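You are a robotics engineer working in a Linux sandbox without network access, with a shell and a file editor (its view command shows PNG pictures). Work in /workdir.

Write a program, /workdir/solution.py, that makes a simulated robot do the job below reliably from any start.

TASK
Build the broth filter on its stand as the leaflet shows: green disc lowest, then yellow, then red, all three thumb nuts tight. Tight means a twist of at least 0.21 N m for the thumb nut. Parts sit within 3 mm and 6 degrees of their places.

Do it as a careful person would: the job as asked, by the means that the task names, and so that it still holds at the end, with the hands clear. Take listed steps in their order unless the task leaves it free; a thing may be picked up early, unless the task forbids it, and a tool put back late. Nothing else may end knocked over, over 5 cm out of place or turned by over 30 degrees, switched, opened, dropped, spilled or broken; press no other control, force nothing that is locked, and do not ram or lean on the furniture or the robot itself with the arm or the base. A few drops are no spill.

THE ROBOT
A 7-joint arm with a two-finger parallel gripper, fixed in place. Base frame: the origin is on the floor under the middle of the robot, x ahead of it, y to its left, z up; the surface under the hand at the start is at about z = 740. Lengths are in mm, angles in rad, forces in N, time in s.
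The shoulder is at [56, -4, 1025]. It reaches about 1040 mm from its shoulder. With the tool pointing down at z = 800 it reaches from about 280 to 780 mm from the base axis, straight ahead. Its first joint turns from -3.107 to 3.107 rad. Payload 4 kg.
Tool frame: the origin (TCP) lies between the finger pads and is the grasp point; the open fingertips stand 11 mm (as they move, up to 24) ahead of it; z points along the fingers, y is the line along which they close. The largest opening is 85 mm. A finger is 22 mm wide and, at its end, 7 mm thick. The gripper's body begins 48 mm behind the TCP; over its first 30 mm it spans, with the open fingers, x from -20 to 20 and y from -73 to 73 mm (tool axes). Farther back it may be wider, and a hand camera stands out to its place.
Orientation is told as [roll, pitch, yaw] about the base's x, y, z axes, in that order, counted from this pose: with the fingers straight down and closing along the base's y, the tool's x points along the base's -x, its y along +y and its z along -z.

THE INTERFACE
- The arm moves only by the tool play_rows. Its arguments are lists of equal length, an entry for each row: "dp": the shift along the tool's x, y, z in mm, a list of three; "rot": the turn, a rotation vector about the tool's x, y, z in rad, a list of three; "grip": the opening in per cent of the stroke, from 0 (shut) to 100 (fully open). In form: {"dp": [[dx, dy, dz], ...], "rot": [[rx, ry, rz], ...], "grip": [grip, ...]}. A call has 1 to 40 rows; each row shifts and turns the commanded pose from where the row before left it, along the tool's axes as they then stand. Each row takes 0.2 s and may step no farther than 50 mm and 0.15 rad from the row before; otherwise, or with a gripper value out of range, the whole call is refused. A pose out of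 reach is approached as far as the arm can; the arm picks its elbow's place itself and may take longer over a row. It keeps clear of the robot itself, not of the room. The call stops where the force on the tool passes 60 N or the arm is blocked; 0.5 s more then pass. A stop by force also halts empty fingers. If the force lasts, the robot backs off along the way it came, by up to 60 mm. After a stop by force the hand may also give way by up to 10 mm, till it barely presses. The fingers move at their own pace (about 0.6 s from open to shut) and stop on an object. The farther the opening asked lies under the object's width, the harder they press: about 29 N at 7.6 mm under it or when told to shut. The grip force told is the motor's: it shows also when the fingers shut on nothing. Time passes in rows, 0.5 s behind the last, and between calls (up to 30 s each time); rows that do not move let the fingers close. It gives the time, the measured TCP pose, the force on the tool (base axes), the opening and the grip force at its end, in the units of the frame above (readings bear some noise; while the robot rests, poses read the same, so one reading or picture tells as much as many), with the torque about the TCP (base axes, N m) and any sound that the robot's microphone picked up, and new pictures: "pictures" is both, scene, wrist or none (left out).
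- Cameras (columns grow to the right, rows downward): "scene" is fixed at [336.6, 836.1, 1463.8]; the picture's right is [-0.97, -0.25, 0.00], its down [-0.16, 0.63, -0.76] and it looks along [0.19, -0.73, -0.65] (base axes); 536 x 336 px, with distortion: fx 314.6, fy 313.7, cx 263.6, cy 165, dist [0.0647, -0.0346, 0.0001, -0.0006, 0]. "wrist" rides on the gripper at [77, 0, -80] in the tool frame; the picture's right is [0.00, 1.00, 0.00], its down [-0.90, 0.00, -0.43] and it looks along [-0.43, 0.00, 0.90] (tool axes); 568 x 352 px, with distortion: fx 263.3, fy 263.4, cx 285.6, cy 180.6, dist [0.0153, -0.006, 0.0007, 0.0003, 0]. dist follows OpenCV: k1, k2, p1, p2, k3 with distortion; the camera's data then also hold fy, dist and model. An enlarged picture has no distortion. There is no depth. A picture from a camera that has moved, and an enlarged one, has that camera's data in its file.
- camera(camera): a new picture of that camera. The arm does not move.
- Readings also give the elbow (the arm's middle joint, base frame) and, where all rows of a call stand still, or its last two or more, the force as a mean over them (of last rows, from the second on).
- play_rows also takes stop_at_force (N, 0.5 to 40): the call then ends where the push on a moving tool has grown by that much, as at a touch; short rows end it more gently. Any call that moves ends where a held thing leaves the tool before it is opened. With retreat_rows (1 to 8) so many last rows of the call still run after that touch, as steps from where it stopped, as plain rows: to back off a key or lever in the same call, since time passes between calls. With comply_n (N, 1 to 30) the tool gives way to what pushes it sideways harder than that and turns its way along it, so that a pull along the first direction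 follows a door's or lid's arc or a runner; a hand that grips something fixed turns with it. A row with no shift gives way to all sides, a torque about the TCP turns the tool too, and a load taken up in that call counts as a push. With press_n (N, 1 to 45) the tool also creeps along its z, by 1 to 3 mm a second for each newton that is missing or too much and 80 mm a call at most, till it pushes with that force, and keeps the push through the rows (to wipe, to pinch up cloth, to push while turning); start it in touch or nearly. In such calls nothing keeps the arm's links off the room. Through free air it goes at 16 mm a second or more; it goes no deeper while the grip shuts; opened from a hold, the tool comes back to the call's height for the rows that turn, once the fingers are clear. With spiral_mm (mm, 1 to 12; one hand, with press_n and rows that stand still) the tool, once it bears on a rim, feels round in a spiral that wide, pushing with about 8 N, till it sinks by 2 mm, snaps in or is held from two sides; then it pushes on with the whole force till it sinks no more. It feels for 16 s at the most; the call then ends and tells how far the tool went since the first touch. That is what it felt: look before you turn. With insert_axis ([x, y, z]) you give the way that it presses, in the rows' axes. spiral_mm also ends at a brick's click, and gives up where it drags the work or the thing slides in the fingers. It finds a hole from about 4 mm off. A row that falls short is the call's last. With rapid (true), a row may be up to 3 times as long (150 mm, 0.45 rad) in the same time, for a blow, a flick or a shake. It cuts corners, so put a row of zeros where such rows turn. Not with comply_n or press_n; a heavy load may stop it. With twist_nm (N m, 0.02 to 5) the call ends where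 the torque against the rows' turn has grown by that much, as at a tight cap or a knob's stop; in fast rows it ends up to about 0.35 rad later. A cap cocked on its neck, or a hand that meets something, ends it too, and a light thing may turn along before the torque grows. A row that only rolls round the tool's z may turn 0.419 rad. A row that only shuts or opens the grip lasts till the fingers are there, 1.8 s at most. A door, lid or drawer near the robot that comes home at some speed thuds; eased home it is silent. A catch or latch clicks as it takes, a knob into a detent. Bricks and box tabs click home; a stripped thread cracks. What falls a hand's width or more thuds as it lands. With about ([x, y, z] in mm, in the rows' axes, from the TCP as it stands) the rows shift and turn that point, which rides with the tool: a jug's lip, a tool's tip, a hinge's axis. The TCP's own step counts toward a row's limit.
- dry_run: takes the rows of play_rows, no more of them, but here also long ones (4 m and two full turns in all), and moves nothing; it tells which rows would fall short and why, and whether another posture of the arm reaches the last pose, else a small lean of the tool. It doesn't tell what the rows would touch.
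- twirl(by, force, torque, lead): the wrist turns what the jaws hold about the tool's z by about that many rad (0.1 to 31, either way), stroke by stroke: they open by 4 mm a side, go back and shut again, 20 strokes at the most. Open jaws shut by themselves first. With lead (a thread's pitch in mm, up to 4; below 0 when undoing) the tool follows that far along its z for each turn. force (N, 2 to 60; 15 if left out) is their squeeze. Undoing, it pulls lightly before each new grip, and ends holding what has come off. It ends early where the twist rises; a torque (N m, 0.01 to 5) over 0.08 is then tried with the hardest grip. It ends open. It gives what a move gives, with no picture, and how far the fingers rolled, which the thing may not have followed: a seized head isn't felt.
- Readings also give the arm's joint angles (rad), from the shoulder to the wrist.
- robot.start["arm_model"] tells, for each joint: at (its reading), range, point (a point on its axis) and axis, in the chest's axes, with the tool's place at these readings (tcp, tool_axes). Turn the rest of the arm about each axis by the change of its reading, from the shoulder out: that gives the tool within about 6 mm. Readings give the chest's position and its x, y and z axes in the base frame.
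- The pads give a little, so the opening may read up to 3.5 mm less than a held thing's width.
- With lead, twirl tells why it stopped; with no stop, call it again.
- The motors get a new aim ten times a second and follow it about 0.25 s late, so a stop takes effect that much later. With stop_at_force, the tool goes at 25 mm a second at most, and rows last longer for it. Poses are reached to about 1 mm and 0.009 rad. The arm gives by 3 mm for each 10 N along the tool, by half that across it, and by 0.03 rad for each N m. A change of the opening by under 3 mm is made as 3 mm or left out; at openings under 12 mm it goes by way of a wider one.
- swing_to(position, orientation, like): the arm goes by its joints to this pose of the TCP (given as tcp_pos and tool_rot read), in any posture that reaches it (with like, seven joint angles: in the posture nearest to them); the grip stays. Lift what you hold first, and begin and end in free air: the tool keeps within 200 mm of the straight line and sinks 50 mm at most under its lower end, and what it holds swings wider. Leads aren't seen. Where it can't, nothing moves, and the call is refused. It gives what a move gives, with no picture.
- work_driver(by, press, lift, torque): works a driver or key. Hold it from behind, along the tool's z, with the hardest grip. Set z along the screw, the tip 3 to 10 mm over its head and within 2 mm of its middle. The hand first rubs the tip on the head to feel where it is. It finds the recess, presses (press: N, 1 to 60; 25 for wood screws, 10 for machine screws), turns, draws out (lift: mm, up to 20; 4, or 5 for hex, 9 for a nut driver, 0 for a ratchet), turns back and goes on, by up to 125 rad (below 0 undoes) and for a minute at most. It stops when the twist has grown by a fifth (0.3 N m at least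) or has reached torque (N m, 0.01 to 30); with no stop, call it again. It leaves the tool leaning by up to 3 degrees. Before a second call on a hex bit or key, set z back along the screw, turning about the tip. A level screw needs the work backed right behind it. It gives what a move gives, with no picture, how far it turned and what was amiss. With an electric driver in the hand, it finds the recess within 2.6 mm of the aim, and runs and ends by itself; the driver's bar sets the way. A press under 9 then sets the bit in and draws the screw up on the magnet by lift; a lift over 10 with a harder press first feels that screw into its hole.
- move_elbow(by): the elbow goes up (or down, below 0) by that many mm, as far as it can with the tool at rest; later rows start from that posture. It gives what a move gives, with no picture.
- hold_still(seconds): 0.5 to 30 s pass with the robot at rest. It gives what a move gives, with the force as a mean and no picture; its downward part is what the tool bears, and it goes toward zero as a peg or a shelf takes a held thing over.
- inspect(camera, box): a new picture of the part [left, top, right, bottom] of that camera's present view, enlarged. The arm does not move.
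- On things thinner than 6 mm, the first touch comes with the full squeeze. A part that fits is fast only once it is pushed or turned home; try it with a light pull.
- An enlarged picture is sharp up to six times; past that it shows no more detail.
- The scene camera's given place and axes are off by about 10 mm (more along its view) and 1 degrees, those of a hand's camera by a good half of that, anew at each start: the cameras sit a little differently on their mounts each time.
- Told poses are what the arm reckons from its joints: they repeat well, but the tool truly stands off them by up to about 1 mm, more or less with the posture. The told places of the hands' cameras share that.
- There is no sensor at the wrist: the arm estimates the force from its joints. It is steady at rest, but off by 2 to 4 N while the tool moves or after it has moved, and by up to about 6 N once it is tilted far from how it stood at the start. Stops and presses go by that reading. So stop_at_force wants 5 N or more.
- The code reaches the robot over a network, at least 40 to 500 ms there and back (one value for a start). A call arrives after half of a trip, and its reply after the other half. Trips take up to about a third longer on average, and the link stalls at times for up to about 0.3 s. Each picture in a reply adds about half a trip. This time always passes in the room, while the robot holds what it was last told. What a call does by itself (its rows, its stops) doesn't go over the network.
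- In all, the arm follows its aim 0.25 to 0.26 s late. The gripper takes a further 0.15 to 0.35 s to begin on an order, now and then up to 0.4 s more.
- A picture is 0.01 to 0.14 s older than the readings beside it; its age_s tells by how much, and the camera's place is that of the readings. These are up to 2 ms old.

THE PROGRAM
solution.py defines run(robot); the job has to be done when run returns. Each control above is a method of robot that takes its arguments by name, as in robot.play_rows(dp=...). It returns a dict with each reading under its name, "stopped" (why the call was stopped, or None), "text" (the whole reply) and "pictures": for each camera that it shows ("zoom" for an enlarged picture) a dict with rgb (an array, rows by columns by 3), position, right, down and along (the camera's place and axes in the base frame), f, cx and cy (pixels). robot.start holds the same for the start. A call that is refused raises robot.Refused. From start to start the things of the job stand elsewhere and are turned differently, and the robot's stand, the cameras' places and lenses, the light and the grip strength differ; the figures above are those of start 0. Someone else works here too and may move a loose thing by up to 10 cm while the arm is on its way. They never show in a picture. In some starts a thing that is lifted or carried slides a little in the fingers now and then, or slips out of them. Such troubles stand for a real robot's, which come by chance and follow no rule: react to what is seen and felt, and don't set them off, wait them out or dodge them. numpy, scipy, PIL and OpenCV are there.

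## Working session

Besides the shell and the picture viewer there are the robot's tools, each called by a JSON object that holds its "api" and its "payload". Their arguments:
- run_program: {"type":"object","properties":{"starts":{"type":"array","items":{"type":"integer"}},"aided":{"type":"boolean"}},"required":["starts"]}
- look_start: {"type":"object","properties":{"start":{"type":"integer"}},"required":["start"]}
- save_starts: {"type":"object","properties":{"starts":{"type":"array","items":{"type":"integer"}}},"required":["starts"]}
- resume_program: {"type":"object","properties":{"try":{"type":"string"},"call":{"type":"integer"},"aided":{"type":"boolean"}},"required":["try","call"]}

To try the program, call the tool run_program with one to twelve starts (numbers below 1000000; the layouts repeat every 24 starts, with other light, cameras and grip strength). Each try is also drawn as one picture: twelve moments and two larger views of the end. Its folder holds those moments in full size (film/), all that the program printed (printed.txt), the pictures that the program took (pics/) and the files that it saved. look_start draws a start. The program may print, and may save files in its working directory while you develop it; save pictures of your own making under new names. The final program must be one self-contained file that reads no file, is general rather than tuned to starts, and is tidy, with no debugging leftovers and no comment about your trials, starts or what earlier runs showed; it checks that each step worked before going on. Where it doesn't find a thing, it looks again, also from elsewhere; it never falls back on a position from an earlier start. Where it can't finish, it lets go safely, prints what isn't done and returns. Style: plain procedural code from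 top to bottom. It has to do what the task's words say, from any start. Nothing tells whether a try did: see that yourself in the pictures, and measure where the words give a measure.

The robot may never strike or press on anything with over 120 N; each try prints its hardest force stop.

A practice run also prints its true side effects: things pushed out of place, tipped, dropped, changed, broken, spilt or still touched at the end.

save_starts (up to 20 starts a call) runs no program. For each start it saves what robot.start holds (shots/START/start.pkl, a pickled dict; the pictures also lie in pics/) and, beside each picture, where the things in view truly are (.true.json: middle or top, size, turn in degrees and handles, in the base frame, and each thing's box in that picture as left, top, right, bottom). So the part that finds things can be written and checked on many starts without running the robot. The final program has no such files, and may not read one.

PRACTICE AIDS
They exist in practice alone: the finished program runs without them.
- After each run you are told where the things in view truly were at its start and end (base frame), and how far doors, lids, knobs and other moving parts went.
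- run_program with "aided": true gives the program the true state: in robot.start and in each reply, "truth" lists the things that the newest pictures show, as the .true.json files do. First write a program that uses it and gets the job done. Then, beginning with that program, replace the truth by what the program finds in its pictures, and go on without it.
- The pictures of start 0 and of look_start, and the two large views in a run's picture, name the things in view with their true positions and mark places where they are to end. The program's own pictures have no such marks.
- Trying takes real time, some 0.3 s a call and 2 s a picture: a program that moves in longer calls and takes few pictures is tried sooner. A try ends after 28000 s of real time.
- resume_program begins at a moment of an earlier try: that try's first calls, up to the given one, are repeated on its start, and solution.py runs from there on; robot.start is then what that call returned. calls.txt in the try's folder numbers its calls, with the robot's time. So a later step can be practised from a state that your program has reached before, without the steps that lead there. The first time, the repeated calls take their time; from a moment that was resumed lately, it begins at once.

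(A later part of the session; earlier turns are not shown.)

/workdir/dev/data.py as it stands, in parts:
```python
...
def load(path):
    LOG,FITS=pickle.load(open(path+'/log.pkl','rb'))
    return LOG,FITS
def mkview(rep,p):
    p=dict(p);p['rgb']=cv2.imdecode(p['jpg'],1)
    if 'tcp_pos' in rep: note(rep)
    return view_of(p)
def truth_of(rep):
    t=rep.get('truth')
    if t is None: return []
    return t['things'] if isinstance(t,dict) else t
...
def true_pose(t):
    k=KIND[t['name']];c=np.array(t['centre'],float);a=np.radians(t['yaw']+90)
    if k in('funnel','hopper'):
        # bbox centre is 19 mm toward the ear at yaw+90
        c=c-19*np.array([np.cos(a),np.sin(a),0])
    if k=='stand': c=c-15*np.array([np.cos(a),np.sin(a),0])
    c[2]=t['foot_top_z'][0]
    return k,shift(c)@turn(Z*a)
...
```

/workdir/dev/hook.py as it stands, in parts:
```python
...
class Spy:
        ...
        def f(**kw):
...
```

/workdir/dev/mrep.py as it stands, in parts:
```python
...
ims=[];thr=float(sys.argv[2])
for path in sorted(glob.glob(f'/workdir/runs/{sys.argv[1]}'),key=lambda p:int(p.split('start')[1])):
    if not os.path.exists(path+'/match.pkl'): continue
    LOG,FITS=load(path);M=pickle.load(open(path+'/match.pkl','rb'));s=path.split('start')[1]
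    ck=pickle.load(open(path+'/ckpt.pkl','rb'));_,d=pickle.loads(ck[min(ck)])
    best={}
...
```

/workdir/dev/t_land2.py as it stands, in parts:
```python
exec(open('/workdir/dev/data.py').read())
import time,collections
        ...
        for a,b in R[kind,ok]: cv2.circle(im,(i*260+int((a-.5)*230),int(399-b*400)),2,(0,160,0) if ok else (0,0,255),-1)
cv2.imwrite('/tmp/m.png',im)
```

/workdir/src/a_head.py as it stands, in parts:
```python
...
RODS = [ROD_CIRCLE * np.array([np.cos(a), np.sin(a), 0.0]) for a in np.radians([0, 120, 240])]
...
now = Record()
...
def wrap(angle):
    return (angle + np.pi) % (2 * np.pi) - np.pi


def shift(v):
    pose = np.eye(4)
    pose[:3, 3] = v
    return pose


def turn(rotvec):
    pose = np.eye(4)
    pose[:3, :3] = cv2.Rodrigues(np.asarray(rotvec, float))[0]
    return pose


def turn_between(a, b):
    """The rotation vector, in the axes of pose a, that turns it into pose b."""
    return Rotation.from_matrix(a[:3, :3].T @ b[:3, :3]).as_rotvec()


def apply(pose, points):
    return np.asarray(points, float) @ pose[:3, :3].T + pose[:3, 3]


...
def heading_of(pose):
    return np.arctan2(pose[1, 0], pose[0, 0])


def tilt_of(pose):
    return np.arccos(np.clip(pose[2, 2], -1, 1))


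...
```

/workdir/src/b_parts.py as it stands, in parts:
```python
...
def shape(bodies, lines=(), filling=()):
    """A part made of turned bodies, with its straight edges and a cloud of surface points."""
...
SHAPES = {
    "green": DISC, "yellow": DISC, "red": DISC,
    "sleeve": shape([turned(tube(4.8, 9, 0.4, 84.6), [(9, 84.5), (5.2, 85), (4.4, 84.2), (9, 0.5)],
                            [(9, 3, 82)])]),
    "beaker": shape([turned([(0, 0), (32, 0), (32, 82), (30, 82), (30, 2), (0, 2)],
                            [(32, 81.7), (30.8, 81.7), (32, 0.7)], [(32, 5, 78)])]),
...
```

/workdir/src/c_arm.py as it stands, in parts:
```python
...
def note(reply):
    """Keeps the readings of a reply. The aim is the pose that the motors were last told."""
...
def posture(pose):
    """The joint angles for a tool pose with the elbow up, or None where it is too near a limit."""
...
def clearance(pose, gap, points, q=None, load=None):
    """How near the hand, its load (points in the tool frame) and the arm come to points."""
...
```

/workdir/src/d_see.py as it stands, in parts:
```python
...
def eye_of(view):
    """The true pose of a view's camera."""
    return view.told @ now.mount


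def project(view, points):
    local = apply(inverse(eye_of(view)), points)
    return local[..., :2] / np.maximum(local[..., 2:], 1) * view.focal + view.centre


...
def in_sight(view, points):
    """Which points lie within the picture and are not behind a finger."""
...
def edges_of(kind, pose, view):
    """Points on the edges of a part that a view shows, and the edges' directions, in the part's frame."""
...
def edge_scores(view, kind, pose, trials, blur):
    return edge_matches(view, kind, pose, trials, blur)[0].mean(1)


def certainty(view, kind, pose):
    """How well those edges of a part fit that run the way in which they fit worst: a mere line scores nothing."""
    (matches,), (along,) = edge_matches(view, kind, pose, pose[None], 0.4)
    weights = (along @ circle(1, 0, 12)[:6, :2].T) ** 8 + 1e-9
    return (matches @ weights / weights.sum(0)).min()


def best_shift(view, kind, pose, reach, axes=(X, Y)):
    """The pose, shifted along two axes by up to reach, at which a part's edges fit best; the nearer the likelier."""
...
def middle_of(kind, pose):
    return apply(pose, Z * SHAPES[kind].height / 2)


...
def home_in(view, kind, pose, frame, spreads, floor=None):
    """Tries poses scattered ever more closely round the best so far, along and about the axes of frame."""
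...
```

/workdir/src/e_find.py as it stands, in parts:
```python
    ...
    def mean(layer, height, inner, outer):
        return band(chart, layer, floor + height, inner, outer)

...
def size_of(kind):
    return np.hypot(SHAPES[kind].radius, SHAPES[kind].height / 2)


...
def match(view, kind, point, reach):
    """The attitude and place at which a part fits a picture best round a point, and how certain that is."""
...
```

{"api": "run_program", "payload": {"starts": [12,13,14,15,16,17,18,19,20,21,22,23], "aided": true}}

```text
start 12: the program ran to its end; ended at 137 s after 57 calls; force stops 0; side effects: none; picture: runs/034_start12/film.png
truly, at the start (base frame, mm): filter stand middle [530.0, -176.0, 874.0], turned 77.0 degrees; steel beaker middle [374.0, -262.0, 781.0], turned 178.0 degrees; funnel plate middle [345.0, -401.0, 753.0], turned -92.0 degrees; seal ring middle [334.0, -163.0, 749.0], turned -173.0 degrees; fine filter disc middle [475.0, 193.0, 753.0], turned -102.0 degrees; seal ring middle [448.0, 92.0, 749.0], turned -90.0 degrees; medium filter disc middle [336.0, 66.0, 753.0], turned 145.0 degrees; seal ring middle [370.0, 221.0, 749.0], turned -83.0 degrees; coarse filter disc middle [501.0, -12.0, 753.0], turned -174.0 degrees; seal ring middle [724.0, -38.0, 749.0], turned 85.0 degrees; filter hopper middle [524.0, -389.0, 769.0], turned -165.0 degrees; long sleeve middle [383.0, -613.0, 794.0], turned -90.0 degrees; thick washer middle [594.0, -541.0, 744.0], turned 7.0 degrees; long sleeve middle [438.0, -613.0, 794.0], turned -90.0 degrees; thick washer middle [341.0, -664.0, 744.0], turned -75.0 degrees; long sleeve middle [493.0, -613.0, 794.0], turned -90.0 degrees
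truly, at the end (base frame, mm): filter stand middle [530.0, -176.0, 874.0], turned 77.0 degrees; steel beaker middle [374.0, -262.0, 781.0], turned 178.0 degrees; funnel plate middle [345.0, -401.0, 753.0], turned -92.0 degrees; seal ring middle [334.0, -163.0, 749.0], turned -173.0 degrees; fine filter disc middle [475.0, 193.0, 753.0], turned -102.0 degrees; seal ring middle [448.0, 92.0, 749.0], turned -90.0 degrees; medium filter disc middle [336.0, 66.0, 753.0], turned 145.0 degrees; seal ring middle [370.0, 221.0, 749.0], turned -83.0 degrees; coarse filter disc middle [501.0, -12.0, 753.0], turned -174.0 degrees; seal ring middle [724.0, -38.0, 749.0], turned 85.0 degrees; filter hopper middle [524.0, -389.0, 769.0], turned -165.0 degrees; long sleeve middle [383.0, -613.0, 794.0], turned -90.0 degrees; thick washer middle [594.0, -541.0, 744.0], turned 7.0 degrees; long sleeve middle [438.0, -613.0, 794.0], turned -90.0 degrees; thick washer middle [341.0, -664.0, 744.0], turned -75.0 degrees; long sleeve middle [493.0, -613.0, 794.0], turned -90.0 degrees
fan [-40, -60, -20, 0, 20, 40] bfghrrrrry
{} [] 381 MB
== 0 call 57 t 133.3
cpu 30 calls 58

start 13: the program ran to its end; ended at 203 s after 73 calls; force stops 0; side effects: none; picture: runs/034_start13/film.png
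truly, at the start (base frame, mm): filter stand middle [381.0, 331.0, 874.0], turned -45.0 degrees; steel beaker middle [247.0, 413.0, 781.0], turned 149.0 degrees; funnel plate middle [477.0, 109.0, 753.0], turned -47.0 degrees; seal ring middle [261.0, 242.0, 749.0], turned -140.0 degrees; fine filter disc middle [379.0, 536.0, 753.0], turned -46.0 degrees; seal ring middle [174.0, 501.0, 749.0], turned -33.0 degrees; medium filter disc middle [103.0, 420.0, 753.0], turned -53.0 degrees; seal ring middle [17.0, 521.0, 749.0], turned -154.0 degrees; coarse filter disc middle [417.0, 674.0, 753.0], turned 149.0 degrees; seal ring middle [310.0, 617.0, 749.0], turned -60.0 degrees; filter hopper middle [577.0, 256.0, 769.0], turned -147.0 degrees; long sleeve middle [634.0, -21.0, 794.0], turned -45.0 degrees; thick washer middle [365.0, 80.0, 744.0], turned 42.0 degrees; long sleeve middle [672.0, 18.0, 794.0], turned -45.0 degrees; thick washer middle [572.0, -28.0, 744.0], turned -108.0 degrees; long sleeve middle [711.0, 57.0, 794.0], turned -45.0 degrees
truly, at the end (base frame, mm): filter stand middle [381.0, 331.0, 874.0], turned -45.0 degrees; steel beaker middle [247.0, 413.0, 781.0], turned 149.0 degrees; funnel plate middle [477.0, 109.0, 753.0], turned -47.0 degrees; seal ring middle [261.0, 242.0, 749.0], turned -140.0 degrees; fine filter disc middle [379.0, 536.0, 753.0], turned -46.0 degrees; seal ring middle [174.0, 501.0, 749.0], turned -33.0 degrees; medium filter disc middle [103.0, 420.0, 753.0], turned -53.0 degrees; seal ring middle [17.0, 521.0, 749.0], turned -154.0 degrees; coarse filter disc middle [417.0, 674.0, 753.0], turned 149.0 degrees; seal ring middle [310.0, 617.0, 749.0], turned -60.0 degrees; filter hopper middle [577.0, 256.0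, 769.0], turned -147.0 degrees; long sleeve middle [634.0, -21.0, 794.0], turned -45.0 degrees; thick washer middle [365.0, 80.0, 744.0], turned 42.0 degrees; long sleeve middle [672.0, 18.0, 794.0], turned -45.0 degrees; thick washer middle [572.0, -28.0, 744.0], turned -108.0 degrees; long sleeve middle [711.0, 57.0, 794.0], turned -45.0 degrees
fan [0, 20, 40, 60, 80, 100] bfghrrrrry
{} [] 367 MB
== 0 call 73 t 202.4
cpu 36 calls 74

start 14: the program ran to its end; ended at 528 s after 398 calls; force stops 0; side effects: none; picture: runs/034_start14/film.png
truly, at the start (base frame, mm): filter stand middle [376.0, 410.0, 874.0], turned 41.0 degrees; steel beaker middle [398.0, 641.0, 781.0], turned 110.0 degrees; funnel plate middle [414.0, 159.0, 753.0], turned -165.0 degrees; seal ring middle [185.0, 427.0, 749.0], turned -132.0 degrees; fine filter disc middle [61.0, 621.0, 753.0], turned -30.0 degrees; seal ring middle [259.0, 534.0, 749.0], turned -79.0 degrees; medium filter disc middle [36.0, 463.0, 753.0], turned -42.0 degrees; seal ring middle [-42.0, 554.0, 749.0], turned 124.0 degrees; coarse filter disc middle [229.0, 314.0, 753.0], turned -165.0 degrees; seal ring middle [308.0, 718.0, 749.0], turned -130.0 degrees; filter hopper middle [531.0, 303.0, 769.0], turned -45.0 degrees; long sleeve middle [623.0, 10.0, 794.0], turned -44.0 degrees; thick washer middle [312.0, 246.0, 744.0], turned -177.0 degrees; long sleeve middle [662.0, 49.0, 794.0], turned -44.0 degrees; thick washer middle [777.0, 171.0, 744.0], turned -146.0 degrees; long sleeve middle [700.0, 89.0, 794.0], turned -44.0 degrees
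truly, at the end (base frame, mm): filter stand middle [376.0, 410.0, 874.0], turned 41.0 degrees; steel beaker middle [398.0, 641.0, 781.0], turned 110.0 degrees; funnel plate middle [414.0, 159.0, 753.0], turned -165.0 degrees; seal ring middle [185.0, 427.0, 749.0], turned -132.0 degrees; fine filter disc middle [61.0, 621.0, 753.0], turned -30.0 degrees; seal ring middle [259.0, 534.0, 749.0], turned -79.0 degrees; medium filter disc middle [36.0, 463.0, 753.0], turned -42.0 degrees; seal ring middle [-42.0, 554.0, 749.0], turned 124.0 degrees; coarse filter disc middle [229.0, 314.0, 753.0], turned -165.0 degrees; seal ring middle [308.0, 718.0, 749.0], turned -130.0 degrees; filter hopper middle [531.0, 303.0, 769.0], turned -45.0 degrees; long sleeve middle [623.0, 10.0, 794.0], turned -44.0 degrees; thick washer middle [312.0, 246.0, 744.0], turned -177.0 degrees; long sleeve middle [662.0, 49.0, 794.0], turned -44.0 degrees; thick washer middle [777.0, 171.0, 744.0], turned -146.0 degrees; long sleeve middle [700.0, 89.0, 794.0], turned -44.0 degrees
fan [60, 80, 100] grrrrry
   REFUSED swing_to it found no way there; nothing moved
   REFUSED swing_to it found no way there; nothing moved
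   REFUSED swing_to it found no way there; nothing moved
   REFUSED swing_to it found no way there; nothing moved
   REFUSED swing_to it found no way there; nothing moved
{} [('funnel', [408.0, 176.0, 755.0], 12), ('sleeve', [687.0, 350.0, 749.0], 88), ('sleeve', [594.0, 115.0, 751.0], 91), ('sleeve', [77.0, 205.0, 752.0], 87), ('washer', [654.0, 464.0, 751.0], 92), ('nut', [661.0, 450.0, 760.0], 122), ('nut', [650.0, 425.0, 753.0], 87), ('washer', [652.0, 177.0, 749.0], 54)] 295 MB
== 0 call 393 t 528.1
cpu 144 calls 394

start 15: the program ran to its end; ended at 1489 s after 1170 calls; force stops 0; side effects: none; picture: runs/034_start15/film.png
truly, at the start (base frame, mm): filter stand middle [418.0, 442.0, 874.0], turned -38.0 degrees; steel beaker middle [393.0, 687.0, 781.0], turned -148.0 degrees; funnel plate middle [462.0, 190.0, 753.0], turned 44.0 degrees; seal ring middle [184.0, 414.0, 749.0], turned 149.0 degrees; fine filter disc middle [84.0, 641.0, 753.0], turned -37.0 degrees; seal ring middle [248.0, 564.0, 749.0], turned -24.0 degrees; medium filter disc middle [102.0, 513.0, 753.0], turned -46.0 degrees; seal ring middle [-4.0, 581.0, 749.0], turned -54.0 degrees; coarse filter disc middle [289.0, 322.0, 753.0], turned 54.0 degrees; seal ring middle [277.0, 743.0, 749.0], turned 119.0 degrees; filter hopper middle [591.0, 318.0, 769.0], turned -44.0 degrees; long sleeve middle [634.0, 50.0, 794.0], turned -45.0 degrees; thick washer middle [624.0, 185.0, 756.0], turned -85.0 degrees; long sleeve middle [672.0, 89.0, 794.0], turned -45.0 degrees; thick washer middle [799.0, 118.0, 744.0], turned 8.0 degrees; long sleeve middle [711.0, 128.0, 794.0], turned -45.0 degrees
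truly, at the end (base frame, mm): filter stand middle [418.0, 433.0, 874.0], turned -33.0 degrees; steel beaker middle [393.0, 687.0, 781.0], turned -148.0 degrees; funnel plate middle [462.0, 190.0, 753.0], turned 44.0 degrees; seal ring middle [184.0, 414.0, 749.0], turned 149.0 degrees; fine filter disc middle [84.0, 641.0, 753.0], turned -37.0 degrees; seal ring middle [248.0, 564.0, 749.0], turned -24.0 degrees; medium filter disc middle [102.0, 513.0, 753.0], turned -46.0 degrees; seal ring middle [-4.0, 581.0, 749.0], turned -54.0 degrees; coarse filter disc middle [289.0, 322.0, 753.0], turned 54.0 degrees; seal ring middle [277.0, 743.0, 749.0], turned 119.0 degrees; filter hopper middle [591.0, 318.0, 769.0], turned -44.0 degrees; long sleeve middle [634.0, 50.0, 794.0], turned -45.0 degrees; thick washer middle [624.0, 185.0, 756.0], turned -85.0 degrees; long sleeve middle [672.0, 89.0, 794.0], turned -45.0 degrees; thick washer middle [799.0, 118.0, 744.0], turned 8.0 degrees; long sleeve middle [711.0, 128.0, 794.0], turned -45.0 degrees
fan [100, 80] grrrry
   REFUSED swing_to it found no way there; nothing moved
{'sleeve': 2} [('sleeve', [76.0, 206.0, 752.0], 86), ('washer', [772.0, 380.0, 751.0], 89)] 337 MB
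== 0 call 1169 t 1488.2
cpu 655 calls 1170

start 16: the program ran to its end; ended at 141 s after 61 calls; force stops 0; side effects: none; picture: runs/034_start16/film.png
truly, at the start (base frame, mm): filter stand middle [409.0, 347.0, 874.0], turned 48.0 degrees; steel beaker middle [366.0, 587.0, 781.0], turned 26.0 degrees; funnel plate middle [446.0, 128.0, 753.0], turned -46.0 degrees; seal ring middle [217.0, 380.0, 749.0], turned 24.0 degrees; fine filter disc middle [150.0, 567.0, 753.0], turned -50.0 degrees; seal ring middle [293.0, 486.0, 749.0], turned -85.0 degrees; medium filter disc middle [97.0, 423.0, 753.0], turned -61.0 degrees; seal ring middle [25.0, 517.0, 749.0], turned -39.0 degrees; coarse filter disc middle [293.0, 216.0, 753.0], turned -138.0 degrees; seal ring middle [244.0, 732.0, 749.0], turned -48.0 degrees; filter hopper middle [576.0, 233.0, 769.0], turned -42.0 degrees; long sleeve middle [642.0, -41.0, 794.0], turned -34.0 degrees; thick washer middle [529.0, -46.0, 744.0], turned 27.0 degrees; long sleeve middle [673.0, 4.0, 794.0], turned -34.0 degrees; thick washer middle [788.0, -1.0, 744.0], turned -92.0 degrees; long sleeve middle [703.0, 50.0, 794.0], turned -34.0 degrees
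truly, at the end (base frame, mm): filter stand middle [409.0, 347.0, 874.0], turned 48.0 degrees; steel beaker middle [366.0, 587.0, 781.0], turned 26.0 degrees; funnel plate middle [446.0, 128.0, 753.0], turned -46.0 degrees; seal ring middle [217.0, 380.0, 749.0], turned 24.0 degrees; fine filter disc middle [150.0, 567.0, 753.0], turned -50.0 degrees; medium filter disc middle [97.0, 423.0, 753.0], turned -61.0 degrees; coarse filter disc middle [293.0, 216.0, 753.0], turned -138.0 degrees; seal ring middle [244.0, 732.0, 749.0], turned -48.0 degrees; filter hopper middle [576.0, 233.0, 769.0], turned -42.0 degrees; long sleeve middle [642.0, -41.0, 794.0], turned -34.0 degrees; thick washer middle [529.0, -46.0, 744.0], turned 27.0 degrees; long sleeve middle [673.0, 4.0, 794.0], turned -34.0 degrees; thick washer middle [788.0, -1.0, 744.0], turned -92.0 degrees; long sleeve middle [703.0, 50.0, 794.0], turned -34.0 degrees; thick washer middle [608.0, -29.0, 756.0], turned -34.0 degrees; thumb nut middle [478.0, -24.0, 748.0], turned 153.0 degrees
fan [0, 20, 40, 60, 80, 100] bfghrrrrry
{} [] 374 MB
== 0 call 61 t 139.2
cpu 34 calls 62

start 17: the program ran to its end; ended at 171 s after 76 calls; force stops 0; side effects: none; picture: runs/034_start17/film.png
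truly, at the start (base frame, mm): filter stand middle [486.0, -94.0, 874.0], turned -91.0 degrees; steel beaker middle [653.0, -12.0, 781.0], turned 1.0 degrees; funnel plate middle [338.0, -337.0, 753.0], turned 165.0 degrees; seal ring middle [325.0, -93.0, 749.0], turned -171.0 degrees; fine filter disc middle [472.0, 230.0, 753.0], turned 153.0 degrees; seal ring middle [455.0, 89.0, 749.0], turned 155.0 degrees; medium filter disc middle [330.0, 128.0, 753.0], turned 90.0 degrees; seal ring middle [316.0, 262.0, 749.0], turned -99.0 degrees; coarse filter disc middle [298.0, 18.0, 753.0], turned -91.0 degrees; seal ring middle [595.0, 208.0, 749.0], turned -118.0 degrees; filter hopper middle [537.0, -354.0, 769.0], turned -76.0 degrees; long sleeve middle [385.0, -568.0, 794.0], turned -89.0 degrees; thick washer middle [369.0, -172.0, 744.0], turned 169.0 degrees; long sleeve middle [440.0, -567.0, 794.0], turned -89.0 degrees; thick washer middle [408.0, -456.0, 751.0], turned 166.0 degrees; long sleeve middle [494.0, -567.0, 794.0], turned -89.0 degrees
truly, at the end (base frame, mm): filter stand middle [486.0, -94.0, 874.0], turned -91.0 degrees; steel beaker middle [653.0, -12.0, 781.0], turned 1.0 degrees; funnel plate middle [338.0, -337.0, 753.0], turned 165.0 degrees; seal ring middle [325.0, -93.0, 749.0], turned -171.0 degrees; fine filter disc middle [472.0, 230.0, 753.0], turned 153.0 degrees; seal ring middle [455.0, 89.0, 749.0], turned 155.0 degrees; medium filter disc middle [330.0, 128.0, 753.0], turned 90.0 degrees; seal ring middle [316.0, 262.0, 749.0], turned -99.0 degrees; coarse filter disc middle [298.0, 18.0, 753.0], turned -91.0 degrees; seal ring middle [595.0, 208.0, 749.0], turned -118.0 degrees; filter hopper middle [537.0, -354.0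, 769.0], turned -76.0 degrees; long sleeve middle [385.0, -568.0, 794.0], turned -89.0 degrees; long sleeve middle [440.0, -567.0, 794.0], turned -89.0 degrees; thick washer middle [408.0, -456.0, 751.0], turned 166.0 degrees; long sleeve middle [494.0, -567.0, 794.0], turned -89.0 degrees; thick washer middle [312.0, -652.0, 744.0], turned 38.0 degrees
fan [0, 20, -20, -40, -60] bfghrrrry
{} [('washer', [408.0, -460.0, 749.0], 60), ('washer', [761.0, -509.0, 744.0], 24)] 354 MB
== 0 call 76 t 170.2
cpu 37 calls 77

start 18: the program ran to its end; ended at 80 s after 31 calls; force stops 0; side effects: none; picture: runs/034_start18/film.png
truly, at the start (base frame, mm): filter stand middle [318.0, 495.0, 874.0], turned 137.0 degrees; steel beaker middle [428.0, 662.0, 781.0], turned 52.0 degrees; funnel plate middle [422.0, 168.0, 753.0], turned -39.0 degrees; seal ring middle [225.0, 360.0, 749.0], turned -117.0 degrees; fine filter disc middle [85.0, 637.0, 753.0], turned -38.0 degrees; seal ring middle [142.0, 544.0, 749.0], turned -36.0 degrees; medium filter disc middle [108.0, 433.0, 753.0], turned -50.0 degrees; seal ring middle [4.0, 494.0, 749.0], turned 128.0 degrees; coarse filter disc middle [312.0, 273.0, 753.0], turned 146.0 degrees; seal ring middle [310.0, 705.0, 749.0], turned -141.0 degrees; filter hopper middle [566.0, 289.0, 769.0], turned -55.0 degrees; long sleeve middle [598.0, 14.0, 794.0], turned -45.0 degrees; thick washer middle [678.0, 5.0, 744.0], turned -179.0 degrees; long sleeve middle [637.0, 53.0, 794.0], turned -45.0 degrees; thick washer middle [565.0, 45.0, 756.0], turned -78.0 degrees; long sleeve middle [676.0, 92.0, 794.0], turned -45.0 degrees
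truly, at the end (base frame, mm): filter stand middle [318.0, 495.0, 874.0], turned 137.0 degrees; steel beaker middle [428.0, 662.0, 781.0], turned 52.0 degrees; funnel plate middle [422.0, 168.0, 753.0], turned -39.0 degrees; seal ring middle [225.0, 360.0, 749.0], turned -117.0 degrees; fine filter disc middle [85.0, 637.0, 753.0], turned -38.0 degrees; seal ring middle [142.0, 544.0, 749.0], turned -36.0 degrees; medium filter disc middle [108.0, 433.0, 753.0], turned -50.0 degrees; seal ring middle [4.0, 494.0, 749.0], turned 128.0 degrees; coarse filter disc middle [312.0, 273.0, 753.0], turned 146.0 degrees; seal ring middle [310.0, 705.0, 749.0], turned -141.0 degrees; filter hopper middle [566.0, 289.0, 769.0], turned -55.0 degrees; long sleeve middle [598.0, 14.0, 794.0], turned -45.0 degrees; thick washer middle [678.0, 5.0, 744.0], turned -179.0 degrees; long sleeve middle [637.0, 53.0, 794.0], turned -45.0 degrees; thick washer middle [565.0, 45.0, 756.0], turned -78.0 degrees; long sleeve middle [676.0, 92.0, 794.0], turned -45.0 degrees
fan [40, 60, 80, 100, 20] bfghrrrrry
== 0 call 31 t 80.2
Trouble('the stand could not be measured') ['run:1949', 'experiment:1984', 'survey:1291', 'study_stand:1174']
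cpu 22 calls 32

start 19: the program ran to its end; ended at 130 s after 63 calls; force stops 0; side effects: none; picture: runs/034_start19/film.png
truly, at the start (base frame, mm): filter stand middle [498.0, 346.0, 874.0], turned -131.0 degrees; steel beaker middle [383.0, 716.0, 781.0], turned 116.0 degrees; funnel plate middle [552.0, 131.0, 753.0], turned -45.0 degrees; seal ring middle [356.0, 223.0, 749.0], turned 77.0 degrees; fine filter disc middle [290.0, 614.0, 753.0], turned -130.0 degrees; seal ring middle [360.0, 495.0, 749.0], turned 156.0 degrees; medium filter disc middle [190.0, 461.0, 753.0], turned -26.0 degrees; seal ring middle [116.0, 572.0, 749.0], turned -61.0 degrees; coarse filter disc middle [259.0, 363.0, 753.0], turned 169.0 degrees; seal ring middle [496.0, 637.0, 749.0], turned -131.0 degrees; filter hopper middle [671.0, 252.0, 769.0], turned -37.0 degrees; long sleeve middle [704.0, -21.0, 794.0], turned -45.0 degrees; thick washer middle [750.0, 92.0, 756.0], turned -66.0 degrees; long sleeve middle [743.0, 18.0, 794.0], turned -45.0 degrees; thick washer middle [827.0, 171.0, 744.0], turned 83.0 degrees; long sleeve middle [782.0, 57.0, 794.0], turned -45.0 degrees
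truly, at the end (base frame, mm): filter stand middle [498.0, 346.0, 874.0], turned -131.0 degrees; steel beaker middle [383.0, 716.0, 781.0], turned 116.0 degrees; funnel plate middle [552.0, 131.0, 753.0], turned -45.0 degrees; seal ring middle [356.0, 223.0, 749.0], turned 77.0 degrees; fine filter disc middle [290.0, 614.0, 753.0], turned -130.0 degrees; seal ring middle [360.0, 495.0, 749.0], turned 156.0 degrees; medium filter disc middle [190.0, 461.0, 753.0], turned -26.0 degrees; seal ring middle [116.0, 572.0, 749.0], turned -61.0 degrees; coarse filter disc middle [259.0, 363.0, 753.0], turned 169.0 degrees; seal ring middle [496.0, 637.0, 749.0], turned -131.0 degrees; filter hopper middle [671.0, 252.0, 769.0], turned -37.0 degrees; long sleeve middle [704.0, -21.0, 794.0], turned -45.0 degrees; thick washer middle [750.0, 92.0, 756.0], turned -66.0 degrees; long sleeve middle [743.0, 18.0, 794.0], turned -45.0 degrees; thick washer middle [827.0, 171.0, 744.0], turned 83.0 degrees; long sleeve middle [782.0, 57.0, 794.0], turned -45.0 degrees
fan [60, 80, 40, 20, 0] bfghrrrrry
{} [] 343 MB
== 0 call 63 t 129.9
cpu 35 calls 64

start 20: the program ran to its end; ended at 131 s after 58 calls; force stops 0; side effects: none; picture: runs/034_start20/film.png
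truly, at the start (base frame, mm): filter stand middle [430.0, 381.0, 874.0], turned -45.0 degrees; steel beaker middle [498.0, 576.0, 781.0], turned 90.0 degrees; funnel plate middle [451.0, 126.0, 753.0], turned 62.0 degrees; seal ring middle [309.0, 262.0, 749.0], turned 79.0 degrees; fine filter disc middle [226.0, 622.0, 753.0], turned 45.0 degrees; seal ring middle [234.0, 370.0, 749.0], turned 128.0 degrees; medium filter disc middle [153.0, 487.0, 753.0], turned -76.0 degrees; seal ring middle [52.0, 573.0, 749.0], turned -15.0 degrees; coarse filter disc middle [336.0, 544.0, 753.0], turned 138.0 degrees; seal ring middle [321.0, 715.0, 749.0], turned -145.0 degrees; filter hopper middle [632.0, 278.0, 769.0], turned -43.0 degrees; long sleeve middle [669.0, 14.0, 794.0], turned -45.0 degrees; thick washer middle [664.0, -89.0, 744.0], turned -166.0 degrees; long sleeve middle [708.0, 53.0, 794.0], turned -45.0 degrees; thick washer middle [589.0, -6.0, 744.0], turned 41.0 degrees; long sleeve middle [747.0, 92.0, 794.0], turned -45.0 degrees
truly, at the end (base frame, mm): filter stand middle [430.0, 381.0, 874.0], turned -45.0 degrees; steel beaker middle [498.0, 576.0, 781.0], turned 90.0 degrees; funnel plate middle [451.0, 126.0, 753.0], turned 62.0 degrees; seal ring middle [309.0, 262.0, 749.0], turned 79.0 degrees; fine filter disc middle [226.0, 622.0, 753.0], turned 45.0 degrees; seal ring middle [234.0, 370.0, 749.0], turned 128.0 degrees; medium filter disc middle [153.0, 487.0, 753.0], turned -76.0 degrees; seal ring middle [52.0, 573.0, 749.0], turned -15.0 degrees; coarse filter disc middle [336.0, 544.0, 753.0], turned 138.0 degrees; seal ring middle [321.0, 715.0, 749.0], turned -145.0 degrees; filter hopper middle [632.0, 278.0, 769.0],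 turned -43.0 degrees; long sleeve middle [669.0, 14.0, 794.0], turned -45.0 degrees; thick washer middle [664.0, -89.0, 744.0], turned -166.0 degrees; long sleeve middle [708.0, 53.0, 794.0], turned -45.0 degrees; thick washer middle [589.0, -6.0, 744.0], turned 41.0 degrees; long sleeve middle [747.0, 92.0, 794.0], turned -45.0 degrees
fan [0, 20, 40, 60, 80] bfghrrrrry
{} [('nut', [618.0, -47.0, 742.0], 6)] 345 MB
== 0 call 58 t 129.3
cpu 31 calls 59

start 21: the program ran to its end; ended at 159 s after 61 calls; force stops 0; side effects: none; picture: runs/034_start21/film.png
truly, at the start (base frame, mm): filter stand middle [577.0, 208.0, 874.0], turned -90.0 degrees; steel beaker middle [740.0, 382.0, 781.0], turned 2.0 degrees; funnel plate middle [479.0, 2.0, 753.0], turned -89.0 degrees; seal ring middle [431.0, 372.0, 749.0], turned -30.0 degrees; fine filter disc middle [547.0, 583.0, 753.0], turned -152.0 degrees; seal ring middle [615.0, 397.0, 749.0], turned -14.0 degrees; medium filter disc middle [428.0, 502.0, 753.0], turned -98.0 degrees; seal ring middle [418.0, 634.0, 749.0], turned -90.0 degrees; coarse filter disc middle [408.0, 164.0, 753.0], turned 113.0 degrees; seal ring middle [716.0, 553.0, 749.0], turned -65.0 degrees; filter hopper middle [641.0, 9.0, 769.0], turned -91.0 degrees; long sleeve middle [483.0, -211.0, 794.0], turned -89.0 degrees; thick washer middle [696.0, 121.0, 744.0], turned 110.0 degrees; long sleeve middle [538.0, -210.0, 794.0], turned -89.0 degrees; thick washer middle [692.0, -124.0, 744.0], turned 150.0 degrees; long sleeve middle [593.0, -209.0, 794.0], turned -89.0 degrees
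truly, at the end (base frame, mm): filter stand middle [577.0, 208.0, 874.0], turned -90.0 degrees; steel beaker middle [740.0, 382.0, 781.0], turned 2.0 degrees; funnel plate middle [479.0, 2.0, 753.0], turned -89.0 degrees; seal ring middle [431.0, 372.0, 749.0], turned -30.0 degrees; fine filter disc middle [547.0, 583.0, 753.0], turned -152.0 degrees; seal ring middle [615.0, 397.0, 749.0], turned -14.0 degrees; medium filter disc middle [428.0, 502.0, 753.0], turned -98.0 degrees; coarse filter disc middle [408.0, 164.0, 753.0], turned 113.0 degrees; seal ring middle [716.0, 553.0, 749.0], turned -65.0 degrees; filter hopper middle [641.0, 9.0, 769.0], turned -91.0 degrees; long sleeve middle [483.0, -211.0, 794.0], turned -89.0 degrees; thick washer middle [696.0, 121.0, 744.0], turned 110.0 degrees; long sleeve middle [538.0, -210.0, 794.0], turned -89.0 degrees; thick washer middle [692.0, -124.0, 744.0], turned 150.0 degrees; long sleeve middle [593.0, -209.0, 794.0], turned -89.0 degrees; thick washer middle [695.0, -182.0, 744.0], turned -169.0 degrees
fan [60, 40, 20, 0, -20] bfghrrrrry
{} [('nut', [526.0, -276.0, 742.0], 9)] 345 MB
== 0 call 61 t 158.5
cpu 31 calls 62

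start 22: the program ran to its end; ended at 122 s after 63 calls; force stops 0; side effects: none; picture: runs/034_start22/film.png
truly, at the start (base frame, mm): filter stand middle [459.0, 288.0, 874.0], turned -44.0 degrees; steel beaker middle [553.0, 459.0, 781.0], turned 138.0 degrees; funnel plate middle [527.0, 50.0, 753.0], turned 138.0 degrees; seal ring middle [288.0, 239.0, 749.0], turned -129.0 degrees; fine filter disc middle [266.0, 591.0, 753.0], turned -24.0 degrees; seal ring middle [246.0, 437.0, 749.0], turned -139.0 degrees; medium filter disc middle [192.0, 330.0, 753.0], turned 133.0 degrees; seal ring middle [124.0, 496.0, 749.0], turned -159.0 degrees; coarse filter disc middle [338.0, 383.0, 753.0], turned -36.0 degrees; seal ring middle [382.0, 503.0, 749.0], turned -117.0 degrees; filter hopper middle [644.0, 179.0, 769.0], turned -40.0 degrees; long sleeve middle [720.0, -75.0, 794.0], turned -45.0 degrees; thick washer middle [565.0, -86.0, 744.0], turned 169.0 degrees; long sleeve middle [759.0, -35.0, 794.0], turned -45.0 degrees; thick washer middle [667.0, -176.0, 744.0], turned 67.0 degrees; long sleeve middle [798.0, 4.0, 794.0], turned -45.0 degrees
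truly, at the end (base frame, mm): filter stand middle [459.0, 288.0, 874.0], turned -44.0 degrees; steel beaker middle [553.0, 459.0, 781.0], turned 138.0 degrees; funnel plate middle [527.0, 50.0, 753.0], turned 138.0 degrees; seal ring middle [288.0, 239.0, 749.0], turned -129.0 degrees; fine filter disc middle [266.0, 591.0, 753.0], turned -24.0 degrees; seal ring middle [246.0, 437.0, 749.0], turned -139.0 degrees; medium filter disc middle [192.0, 330.0, 753.0], turned 133.0 degrees; seal ring middle [124.0, 496.0, 749.0], turned -159.0 degrees; coarse filter disc middle [338.0, 383.0, 753.0], turned -36.0 degrees; seal ring middle [382.0, 503.0, 749.0], turned -117.0 degrees; filter hopper middle [644.0, 179.0, 769.0], turned -40.0 degrees; long sleeve middle [720.0, -75.0, 794.0], turned -45.0 degrees; thick washer middle [565.0, -86.0, 744.0], turned 169.0 degrees; long sleeve middle [759.0, -35.0, 794.0], turned -45.0 degrees; thick washer middle [667.0, -176.0, 744.0], turned 67.0 degrees; long sleeve middle [798.0, 4.0, 794.0], turned -45.0 degrees
fan [0, 20, 40, 60] bfghrrrry
{} [('nut', [743.0, 99.0, 749.0], 57)] 330 MB
== 0 call 63 t 122.2
cpu 33 calls 64

start 23: the program ran to its end; ended at 139 s after 58 calls; force stops 0; side effects: none; picture: runs/034_start23/film.png
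truly, at the start (base frame, mm): filter stand middle [465.0, 275.0, 874.0], turned -45.0 degrees; steel beaker middle [540.0, 410.0, 781.0], turned 119.0 degrees; funnel plate middle [542.0, 49.0, 753.0], turned -58.0 degrees; seal ring middle [234.0, 272.0, 749.0], turned -42.0 degrees; fine filter disc middle [208.0, 486.0, 753.0], turned 65.0 degrees; seal ring middle [396.0, 496.0, 749.0], turned -44.0 degrees; medium filter disc middle [173.0, 356.0, 753.0], turned -131.0 degrees; seal ring middle [91.0, 439.0, 749.0], turned -57.0 degrees; coarse filter disc middle [337.0, 190.0, 753.0], turned 171.0 degrees; seal ring middle [320.0, 605.0, 749.0], turned 74.0 degrees; filter hopper middle [676.0, 173.0, 769.0], turned -47.0 degrees; long sleeve middle [704.0, -92.0, 794.0], turned -45.0 degrees; thick washer middle [737.0, -8.0, 756.0], turned -166.0 degrees; long sleeve middle [743.0, -53.0, 794.0], turned -45.0 degrees; thick washer middle [641.0, -136.0, 744.0], turned -98.0 degrees; long sleeve middle [782.0, -14.0, 794.0], turned -45.0 degrees
truly, at the end (base frame, mm): filter stand middle [465.0, 275.0, 874.0], turned -45.0 degrees; steel beaker middle [540.0, 410.0, 781.0], turned 119.0 degrees; funnel plate middle [542.0, 49.0, 753.0], turned -58.0 degrees; seal ring middle [234.0, 272.0, 749.0], turned -42.0 degrees; fine filter disc middle [208.0, 486.0, 753.0], turned 65.0 degrees; seal ring middle [396.0, 496.0, 749.0], turned -44.0 degrees; medium filter disc middle [173.0, 356.0, 753.0], turned -131.0 degrees; seal ring middle [91.0, 439.0, 749.0], turned -57.0 degrees; coarse filter disc middle [337.0, 190.0, 753.0], turned 171.0 degrees; seal ring middle [320.0, 605.0, 749.0], turned 74.0 degrees; filter hopper middle [676.0, 173.0, 769.0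], turned -47.0 degrees; long sleeve middle [704.0, -92.0, 794.0], turned -45.0 degrees; thick washer middle [737.0, -8.0, 756.0], turned -166.0 degrees; long sleeve middle [743.0, -53.0, 794.0], turned -45.0 degrees; thick washer middle [641.0, -136.0, 744.0], turned -98.0 degrees; long sleeve middle [782.0, -14.0, 794.0], turned -45.0 degrees
fan [20, 40, 60, 80, 0] bfghrrrrry
{} [] 347 MB
== 0 call 58 t 135.5
cpu 32 calls 59
```

```bash
cd /workdir
cat > dev/crep.py <<'EOF'
# python dev/crep.py 'RUN*' : confirmations (second views), sorted by certainty
exec(open('/workdir/dev/data.py').read())
import os
ims=[]
for path in sorted(glob.glob(f'/workdir/runs/{sys.argv[1]}'),key=lambda p:int(p.split('start')[1])):
    if not os.path.exists(path+'/match.pkl'): continue
    LOG,FITS=load(path);s=path.split('start')[1]
    ck=pickle.load(open(path+'/ckpt.pkl','rb'));_,d=pickle.loads(ck[min(ck)]);now.mount=d['mount']
    C={f[0]:f for f in FITS if f[1]=='conf'};M=pickle.load(open(path+'/match.pkl','rb'))
    for m,name,kw,rep,pics in LOG:
        if 'tcp_pos' in rep: note(rep)
        if m not in C: continue
        n,_,kind,p,ok=C[m];v=mkview(rep,list(pics.values())[-1])
        first=min([x for x in M if x[0]<n and x[1]==kind],key=lambda x:np.linalg.norm(x[3][:3,3]-p[:3,3]))[4]
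        t=0 if abs(p[2,2])>.9999 else .06
        p=home_in(v,kind,best_shift(v,kind,p,5),np.eye(4),[1,1,0,t,t,t+.02])[0];ce=certainty(v,kind,p)
        if ce<.27 or (ce>.5 and t==0): continue
        c=project(v,middle_of(kind,p));k=np.linalg.norm(project(v,middle_of(kind,p)+eye_of(v)[:3,0]*size_of(kind)*1.6)-c);z=60/k
        im=cv2.warpAffine(v.rgb[...,::-1],np.array([[z,0,60-z*c[0]],[0,z,60-z*c[1]]]),(120,120));im=(255*(im/255.)**0.7).astype('u1')
        P,_=edges_of(kind,p,v)
        for u in (project(v,apply(p,P))-c)*z+60: im[int(np.clip(u[1],0,119)),int(np.clip(u[0],0,119))]=(0,0,255)
        cv2.putText(im,f'{s}:{n} {kind[0]}{np.degrees(tilt_of(p)):.0f}'+' OK'*int(ok),(1,10),0,.38,(0,255,255),1);cv2.putText(im,f'{first:.2f} c{ce:.2f}',(1,117),0,.4,(0,255,0),1)
        ims.append((ce,im))
ims=[i for _,i in sorted(ims,key=lambda x:-x[0])][:72]
cols=12
while len(ims)%cols: ims.append(ims[0]*0)
cv2.imwrite('/tmp/m.png',np.vstack([np.hstack(ims[i:i+cols]) for i in range(0,len(ims),cols)]));print(len(ims))
EOF
python dev/crep.py '034*'; python - <<'EOF'
exec(open('/workdir/dev/data.py').read())
LOG,F=load('/workdir/runs/034_start15');last=None
for n,name,kw,rep,p in LOG:
    for t in truth_of(rep):
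        if t['name']=='filter stand':
            c=np.array(t['centre'])
            if last is not None and np.linalg.norm(c-last[0])>.5: print('moved between',last[1],n,c,t['yaw'])
            last=(c,n)
LOG,F=load('/workdir/runs/034_start18')
print([(f[0],f[3][:2,3].round().tolist(),round(np.degrees(heading_of(f[3]))),round(f[4],2)) for f in F if f[1]=='stand'])
EOF
```

```text
36
moved between 312 313 [418. 433. 874.] -33.0
[(20, [307.0, 485.0], 47, 0.26), (20, [327.0, 506.0], -132, 0.31), (31, [328.0, 506.0], -132, 0.21), (31, [328.0, 506.0], -132, 0.23), (31, [328.0, 506.0], -132, 0.24), (31, [328.0, 506.0], -132, 0.25)]
```

View /tmp/m.png

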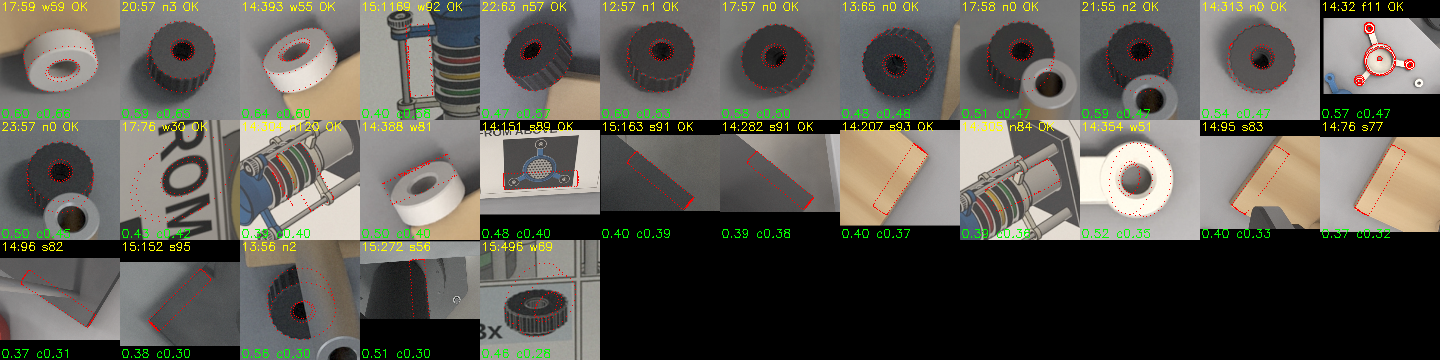

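```bash
cd /workdir && python - <<'EOF'
exec(open('/workdir/dev/data.py').read())
np.set_printoptions(precision=2,suppress=True,linewidth=170)
LOG,F=load('/workdir/runs/034_start15')
ck=pickle.load(open('/workdir/runs/034_start15/ckpt.pkl','rb'));_,d=pickle.loads(ck[min(ck)]);vars(now).update(d)
rods=apply(now.stand.pose,SHAPES['stand'].cloud)
for n,name,kw,rep,p in LOG:
    if 'tcp_pos' in rep and 300<n<315 and name not in('inspect','camera'):
        a=now.pose;note(rep);q=posture(now.pose)
        print(n,name,len(kw.get('dp',[])),rep['tcp_pos'],now.joints,rep['elbow'],q,rep['contact_force'],rep['stopped'],[l for l in rep['text'].split('\n') if 'reach' in l or 'short' in l])
        if name=='play_rows':
            r=[]
            for dp,rot in zip(kw['dp'],kw['rot']):
                a=a@shift(dp)@turn(rot);q=posture(a);r.append(round(clearance(a,85,rods,q)))
            print('   ',r)
    elif 'tcp_pos' in rep: note(rep)
EOF
```

```text
308 play_rows 11 [172.4, 231.4, 1019.2] [ 1.36  0.03 -0.49  2.15  0.62  1.31 -2.15] [68.0, 7.0, 1445.0] [ 1.85  0.01  0.    2.17  0.61  1.3  -2.14] [1.3, -2.3, 0.8] None ["out of reach, approached as far as the arm can: row 11 (row 11: the arm would meet the robot's body; short by 8.0 mm and 0.052 rad)"]
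    [60, 60, 60, 60, 60, 60, 60, 60, 60, 60, 60]
311 swing_to 0 [172.0, 231.7, 1019.1] [ 1.36  0.03 -0.49  2.15  0.62  1.31 -2.15] [68.0, 8.0, 1444.9] [ 1.85  0.01  0.    2.16  0.61  1.3  -2.15] [1.2, -1.8, 0.9] None []
312 play_rows 16 [171.5, 230.8, 1019.1] [ 1.36  0.03 -0.49  2.15  0.62  1.31 -2.15] [68.0, 7.0, 1444.9] [ 1.85  0.01  0.    2.17  0.61  1.3  -2.15] [0.9, -1.3, 0.9] None ["out of reach, approached as far as the arm can: row 1 (row 1: the arm would meet the robot's body; short by 19.0 mm and 0.0 rad)"]
    [60, 60, 60, 60, 60, 60, 60, 60, 60, 55, 35, 35, 58, 60, 57, 60]
313 swing_to 0 [569.3, 268.5, 1005.4] [ 0.82  0.53  0.    1.52  0.79  1.04 -1.7 ] [208.3, 152.0, 1388.0] [ 0.82  0.53  0.    1.52  0.79  1.05 -1.7 ] [-1.4, -0.5, -0.5] None []
```

```bash
cd /workdir && cat > /tmp/t.py <<'EOF'
exec(open('/workdir/dev/data.py').read())
import os
for path in sorted(glob.glob('/workdir/runs/03[34]_start*'),key=lambda p:int(p.split('start')[1])):
    if not os.path.exists(path+'/log.pkl'): continue
    LOG,F=load(path);S=[f for f in F if f[1]=='stand']
    if not S: continue
    n0=S[0][0];now.mount=S[0][5];now.doubt=1.5;V=[]
    for n,name,kw,rep,p in LOG:
        if 'tcp_pos' in rep: note(rep)
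        if name=='camera' and n<=n0: V.append(mkview(rep,p['wrist']))
    tp=[true_pose(t)[1] for t in truth_of(LOG[0][3]) if t['name']=='filter stand'][0]
    out=[]
    for f in S[:2]:
        ok=abs(wrap(heading_of(f[3])-heading_of(tp)))<.3
        sc=[]
        for v in V:
            if in_sight(v,apply(f[3],np.array(RODS)+Z*260)).sum()>=1:
                sc.append(edge_scores(v,'rods',f[3],np.array([shift([x,y,0])@f[3] for x in np.arange(-6,7,1.5) for y in np.arange(-6,7,1.5)]),1).max())
        out.append((ok,round(f[4],2),round(float(np.mean(sc)),2)))
    print(path.split('start')[1],sorted(out,reverse=True),round(S[-1][4],2))
EOF
python /tmp/t.py | sed 's/np.True_/T/g;s/np.False_/F/g'
```

```text
0 [(T, 0.55, 0.54), (F, 0.26, 0.15)] 0.53
2 [(T, 0.59, 0.53), (F, 0.37, 0.18)] 0.57
3 [(T, 0.59, 0.54), (F, 0.3, 0.13)] 0.63
5 [(T, 0.55, 0.51), (F, 0.26, 0.15)] 0.66
7 [(T, 0.48, 0.49), (F, 0.28, 0.13)] 0.64
8 [(T, 0.56, 0.52), (F, 0.17, 0.18)] 0.61
9 [(T, 0.6, 0.51), (F, 0.34, 0.19)] 0.67
10 [(T, 0.49, 0.54), (F, 0.29, 0.17)] 0.58
11 [(T, 0.47, 0.53), (F, 0.24, 0.19)] 0.64
12 [(T, 0.52, 0.46), (F, 0.26, 0.12)] 0.63
13 [(T, 0.55, 0.48), (F, 0.26, 0.16)] 0.62
14 [(T, 0.62, 0.46), (F, 0.31, 0.16)] 0.63
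15 [(T, 0.72, 0.59), (F, 0.42, 0.13)] 0.58
16 [(T, 0.54, 0.47), (F, 0.18, 0.14)] 0.58
17 [(T, 0.51, 0.46), (F, 0.2, 0.13)] 0.56
18 [(T, 0.31, 0.44), (F, 0.26, 0.14)] 0.25
19 [(T, 0.6, 0.49), (F, 0.31, 0.15)] 0.63
20 [(T, 0.54, 0.51), (F, 0.29, 0.19)] 0.59
21 [(T, 0.57, 0.53), (F, 0.35, 0.18)] 0.55
22 [(T, 0.43, 0.47), (F, 0.29, 0.16)] 0.62
23 [(T, 0.59, 0.5), (F, 0.33, 0.18)] 0.62
```

```bash
cd /workdir && cat > /tmp/t.py <<'EOF'
exec(open('/workdir/dev/data.py').read())
import os
np.set_printoptions(precision=1,suppress=True,linewidth=170)
MM=pickle.load(open('dev/mounts.pkl','rb'))
def six(m): return np.r_[m[:3,3],turn_between(np.eye(4),m)*1000]
for s in (12,13,16,17,18,19,20,22):
    LOG,F=load(f'/workdir/runs/034_start{s}');S=[f for f in F if f[1]=='stand']
    m=MM[s]; print(s,six(S[0][5]),six(S[-1][5]),six(m) if np.shape(m)==(4,4) else m, sum(1 for f in F if f[0]==S[0][0] and np.allclose(f[5],np.eye(4)) and f[4]>.35))
EOF
python /tmp/t.py; python dev/ov.py 034_start18 | head -1;  python dev/ov.py 034_start18 2 1.3 22:stand:31 25:stand:31 28:stand:31 31:stand:31 2>&1 | tail -1
```

```text
12 [-5.1 -6.5 -6.7 -2.3  3.1 11.1] [-3.5 -6.8 -6.7 -3.5 -0.4 14.4] [-4.3 -4.8 -7.  -0.9  0.9  9.6] 23
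13 [ -1.1  -1.2   7.2   1.4 -10.6  -1. ] [  0.2  -1.2   7.6   0.9 -12.4  -3.1] [  1.4  -5.4   6.1  -4.2 -11.8   1. ] 31
16 [ 1.2 -3.5 17.4 -4.1  9.8 -1. ] [ 0.7 -4.3 17.2 -5.3 10.9 -0.1] [-1.2 -5.1 15.8 -3.4 11.8 -2.1] 29
17 [  6.9   4.  -12.3   3.7  -3.3   2. ] [  5.8   4.  -10.4   2.8  -0.7   4.3] [  7.8   4.1 -11.5   4.7  -6.6  -3.6] 12
18 [ -5.7  -2.  -18.5 -25.1   2.6  -1.5] [ -5.2  -1.1 -18.9 -25.5   0.6  -4.2] [ -6.9   5.9 -14.5 -12.6   4.6  -1.7] 18
19 [ 1.7  1.3 -1.5  5.9 15.5  2. ] [ 1.7  0.  -0.5  3.3 15.1  4.3] [ 2.2 -1.5 -1.   1.8 16.5  2.7] 27
20 [  6.1  -1.6 -11.1 -11.5  -1.5  -4.3] [  4.1   0.9 -11.4  -7.1   2.6  -5.1] [  4.6   1.6 -10.8  -4.   -0.1  -4.4] 24
22 [  5.5 -13.1 -15.9 -12.5 -15.2 -12. ] [  2.   -8.7 -14.6  -4.7  -7.9 -10.7] [  2.7  -2.6 -14.6   5.2 -10.6  -9.6] 20
IndexError: list index out of rangeTraceback (most recent call last):
  File "/workdir/dev/ov.py", line 3, in <module>
    LOG,FITS=load(glob.glob('/workdir/runs/'+sys.argv[1]+'*')[0]);cols=int(sys.argv[2]);sc=float(sys.argv[3])
                                                                           ~~~~~~~~^^^
IndexError: list index out of range
```

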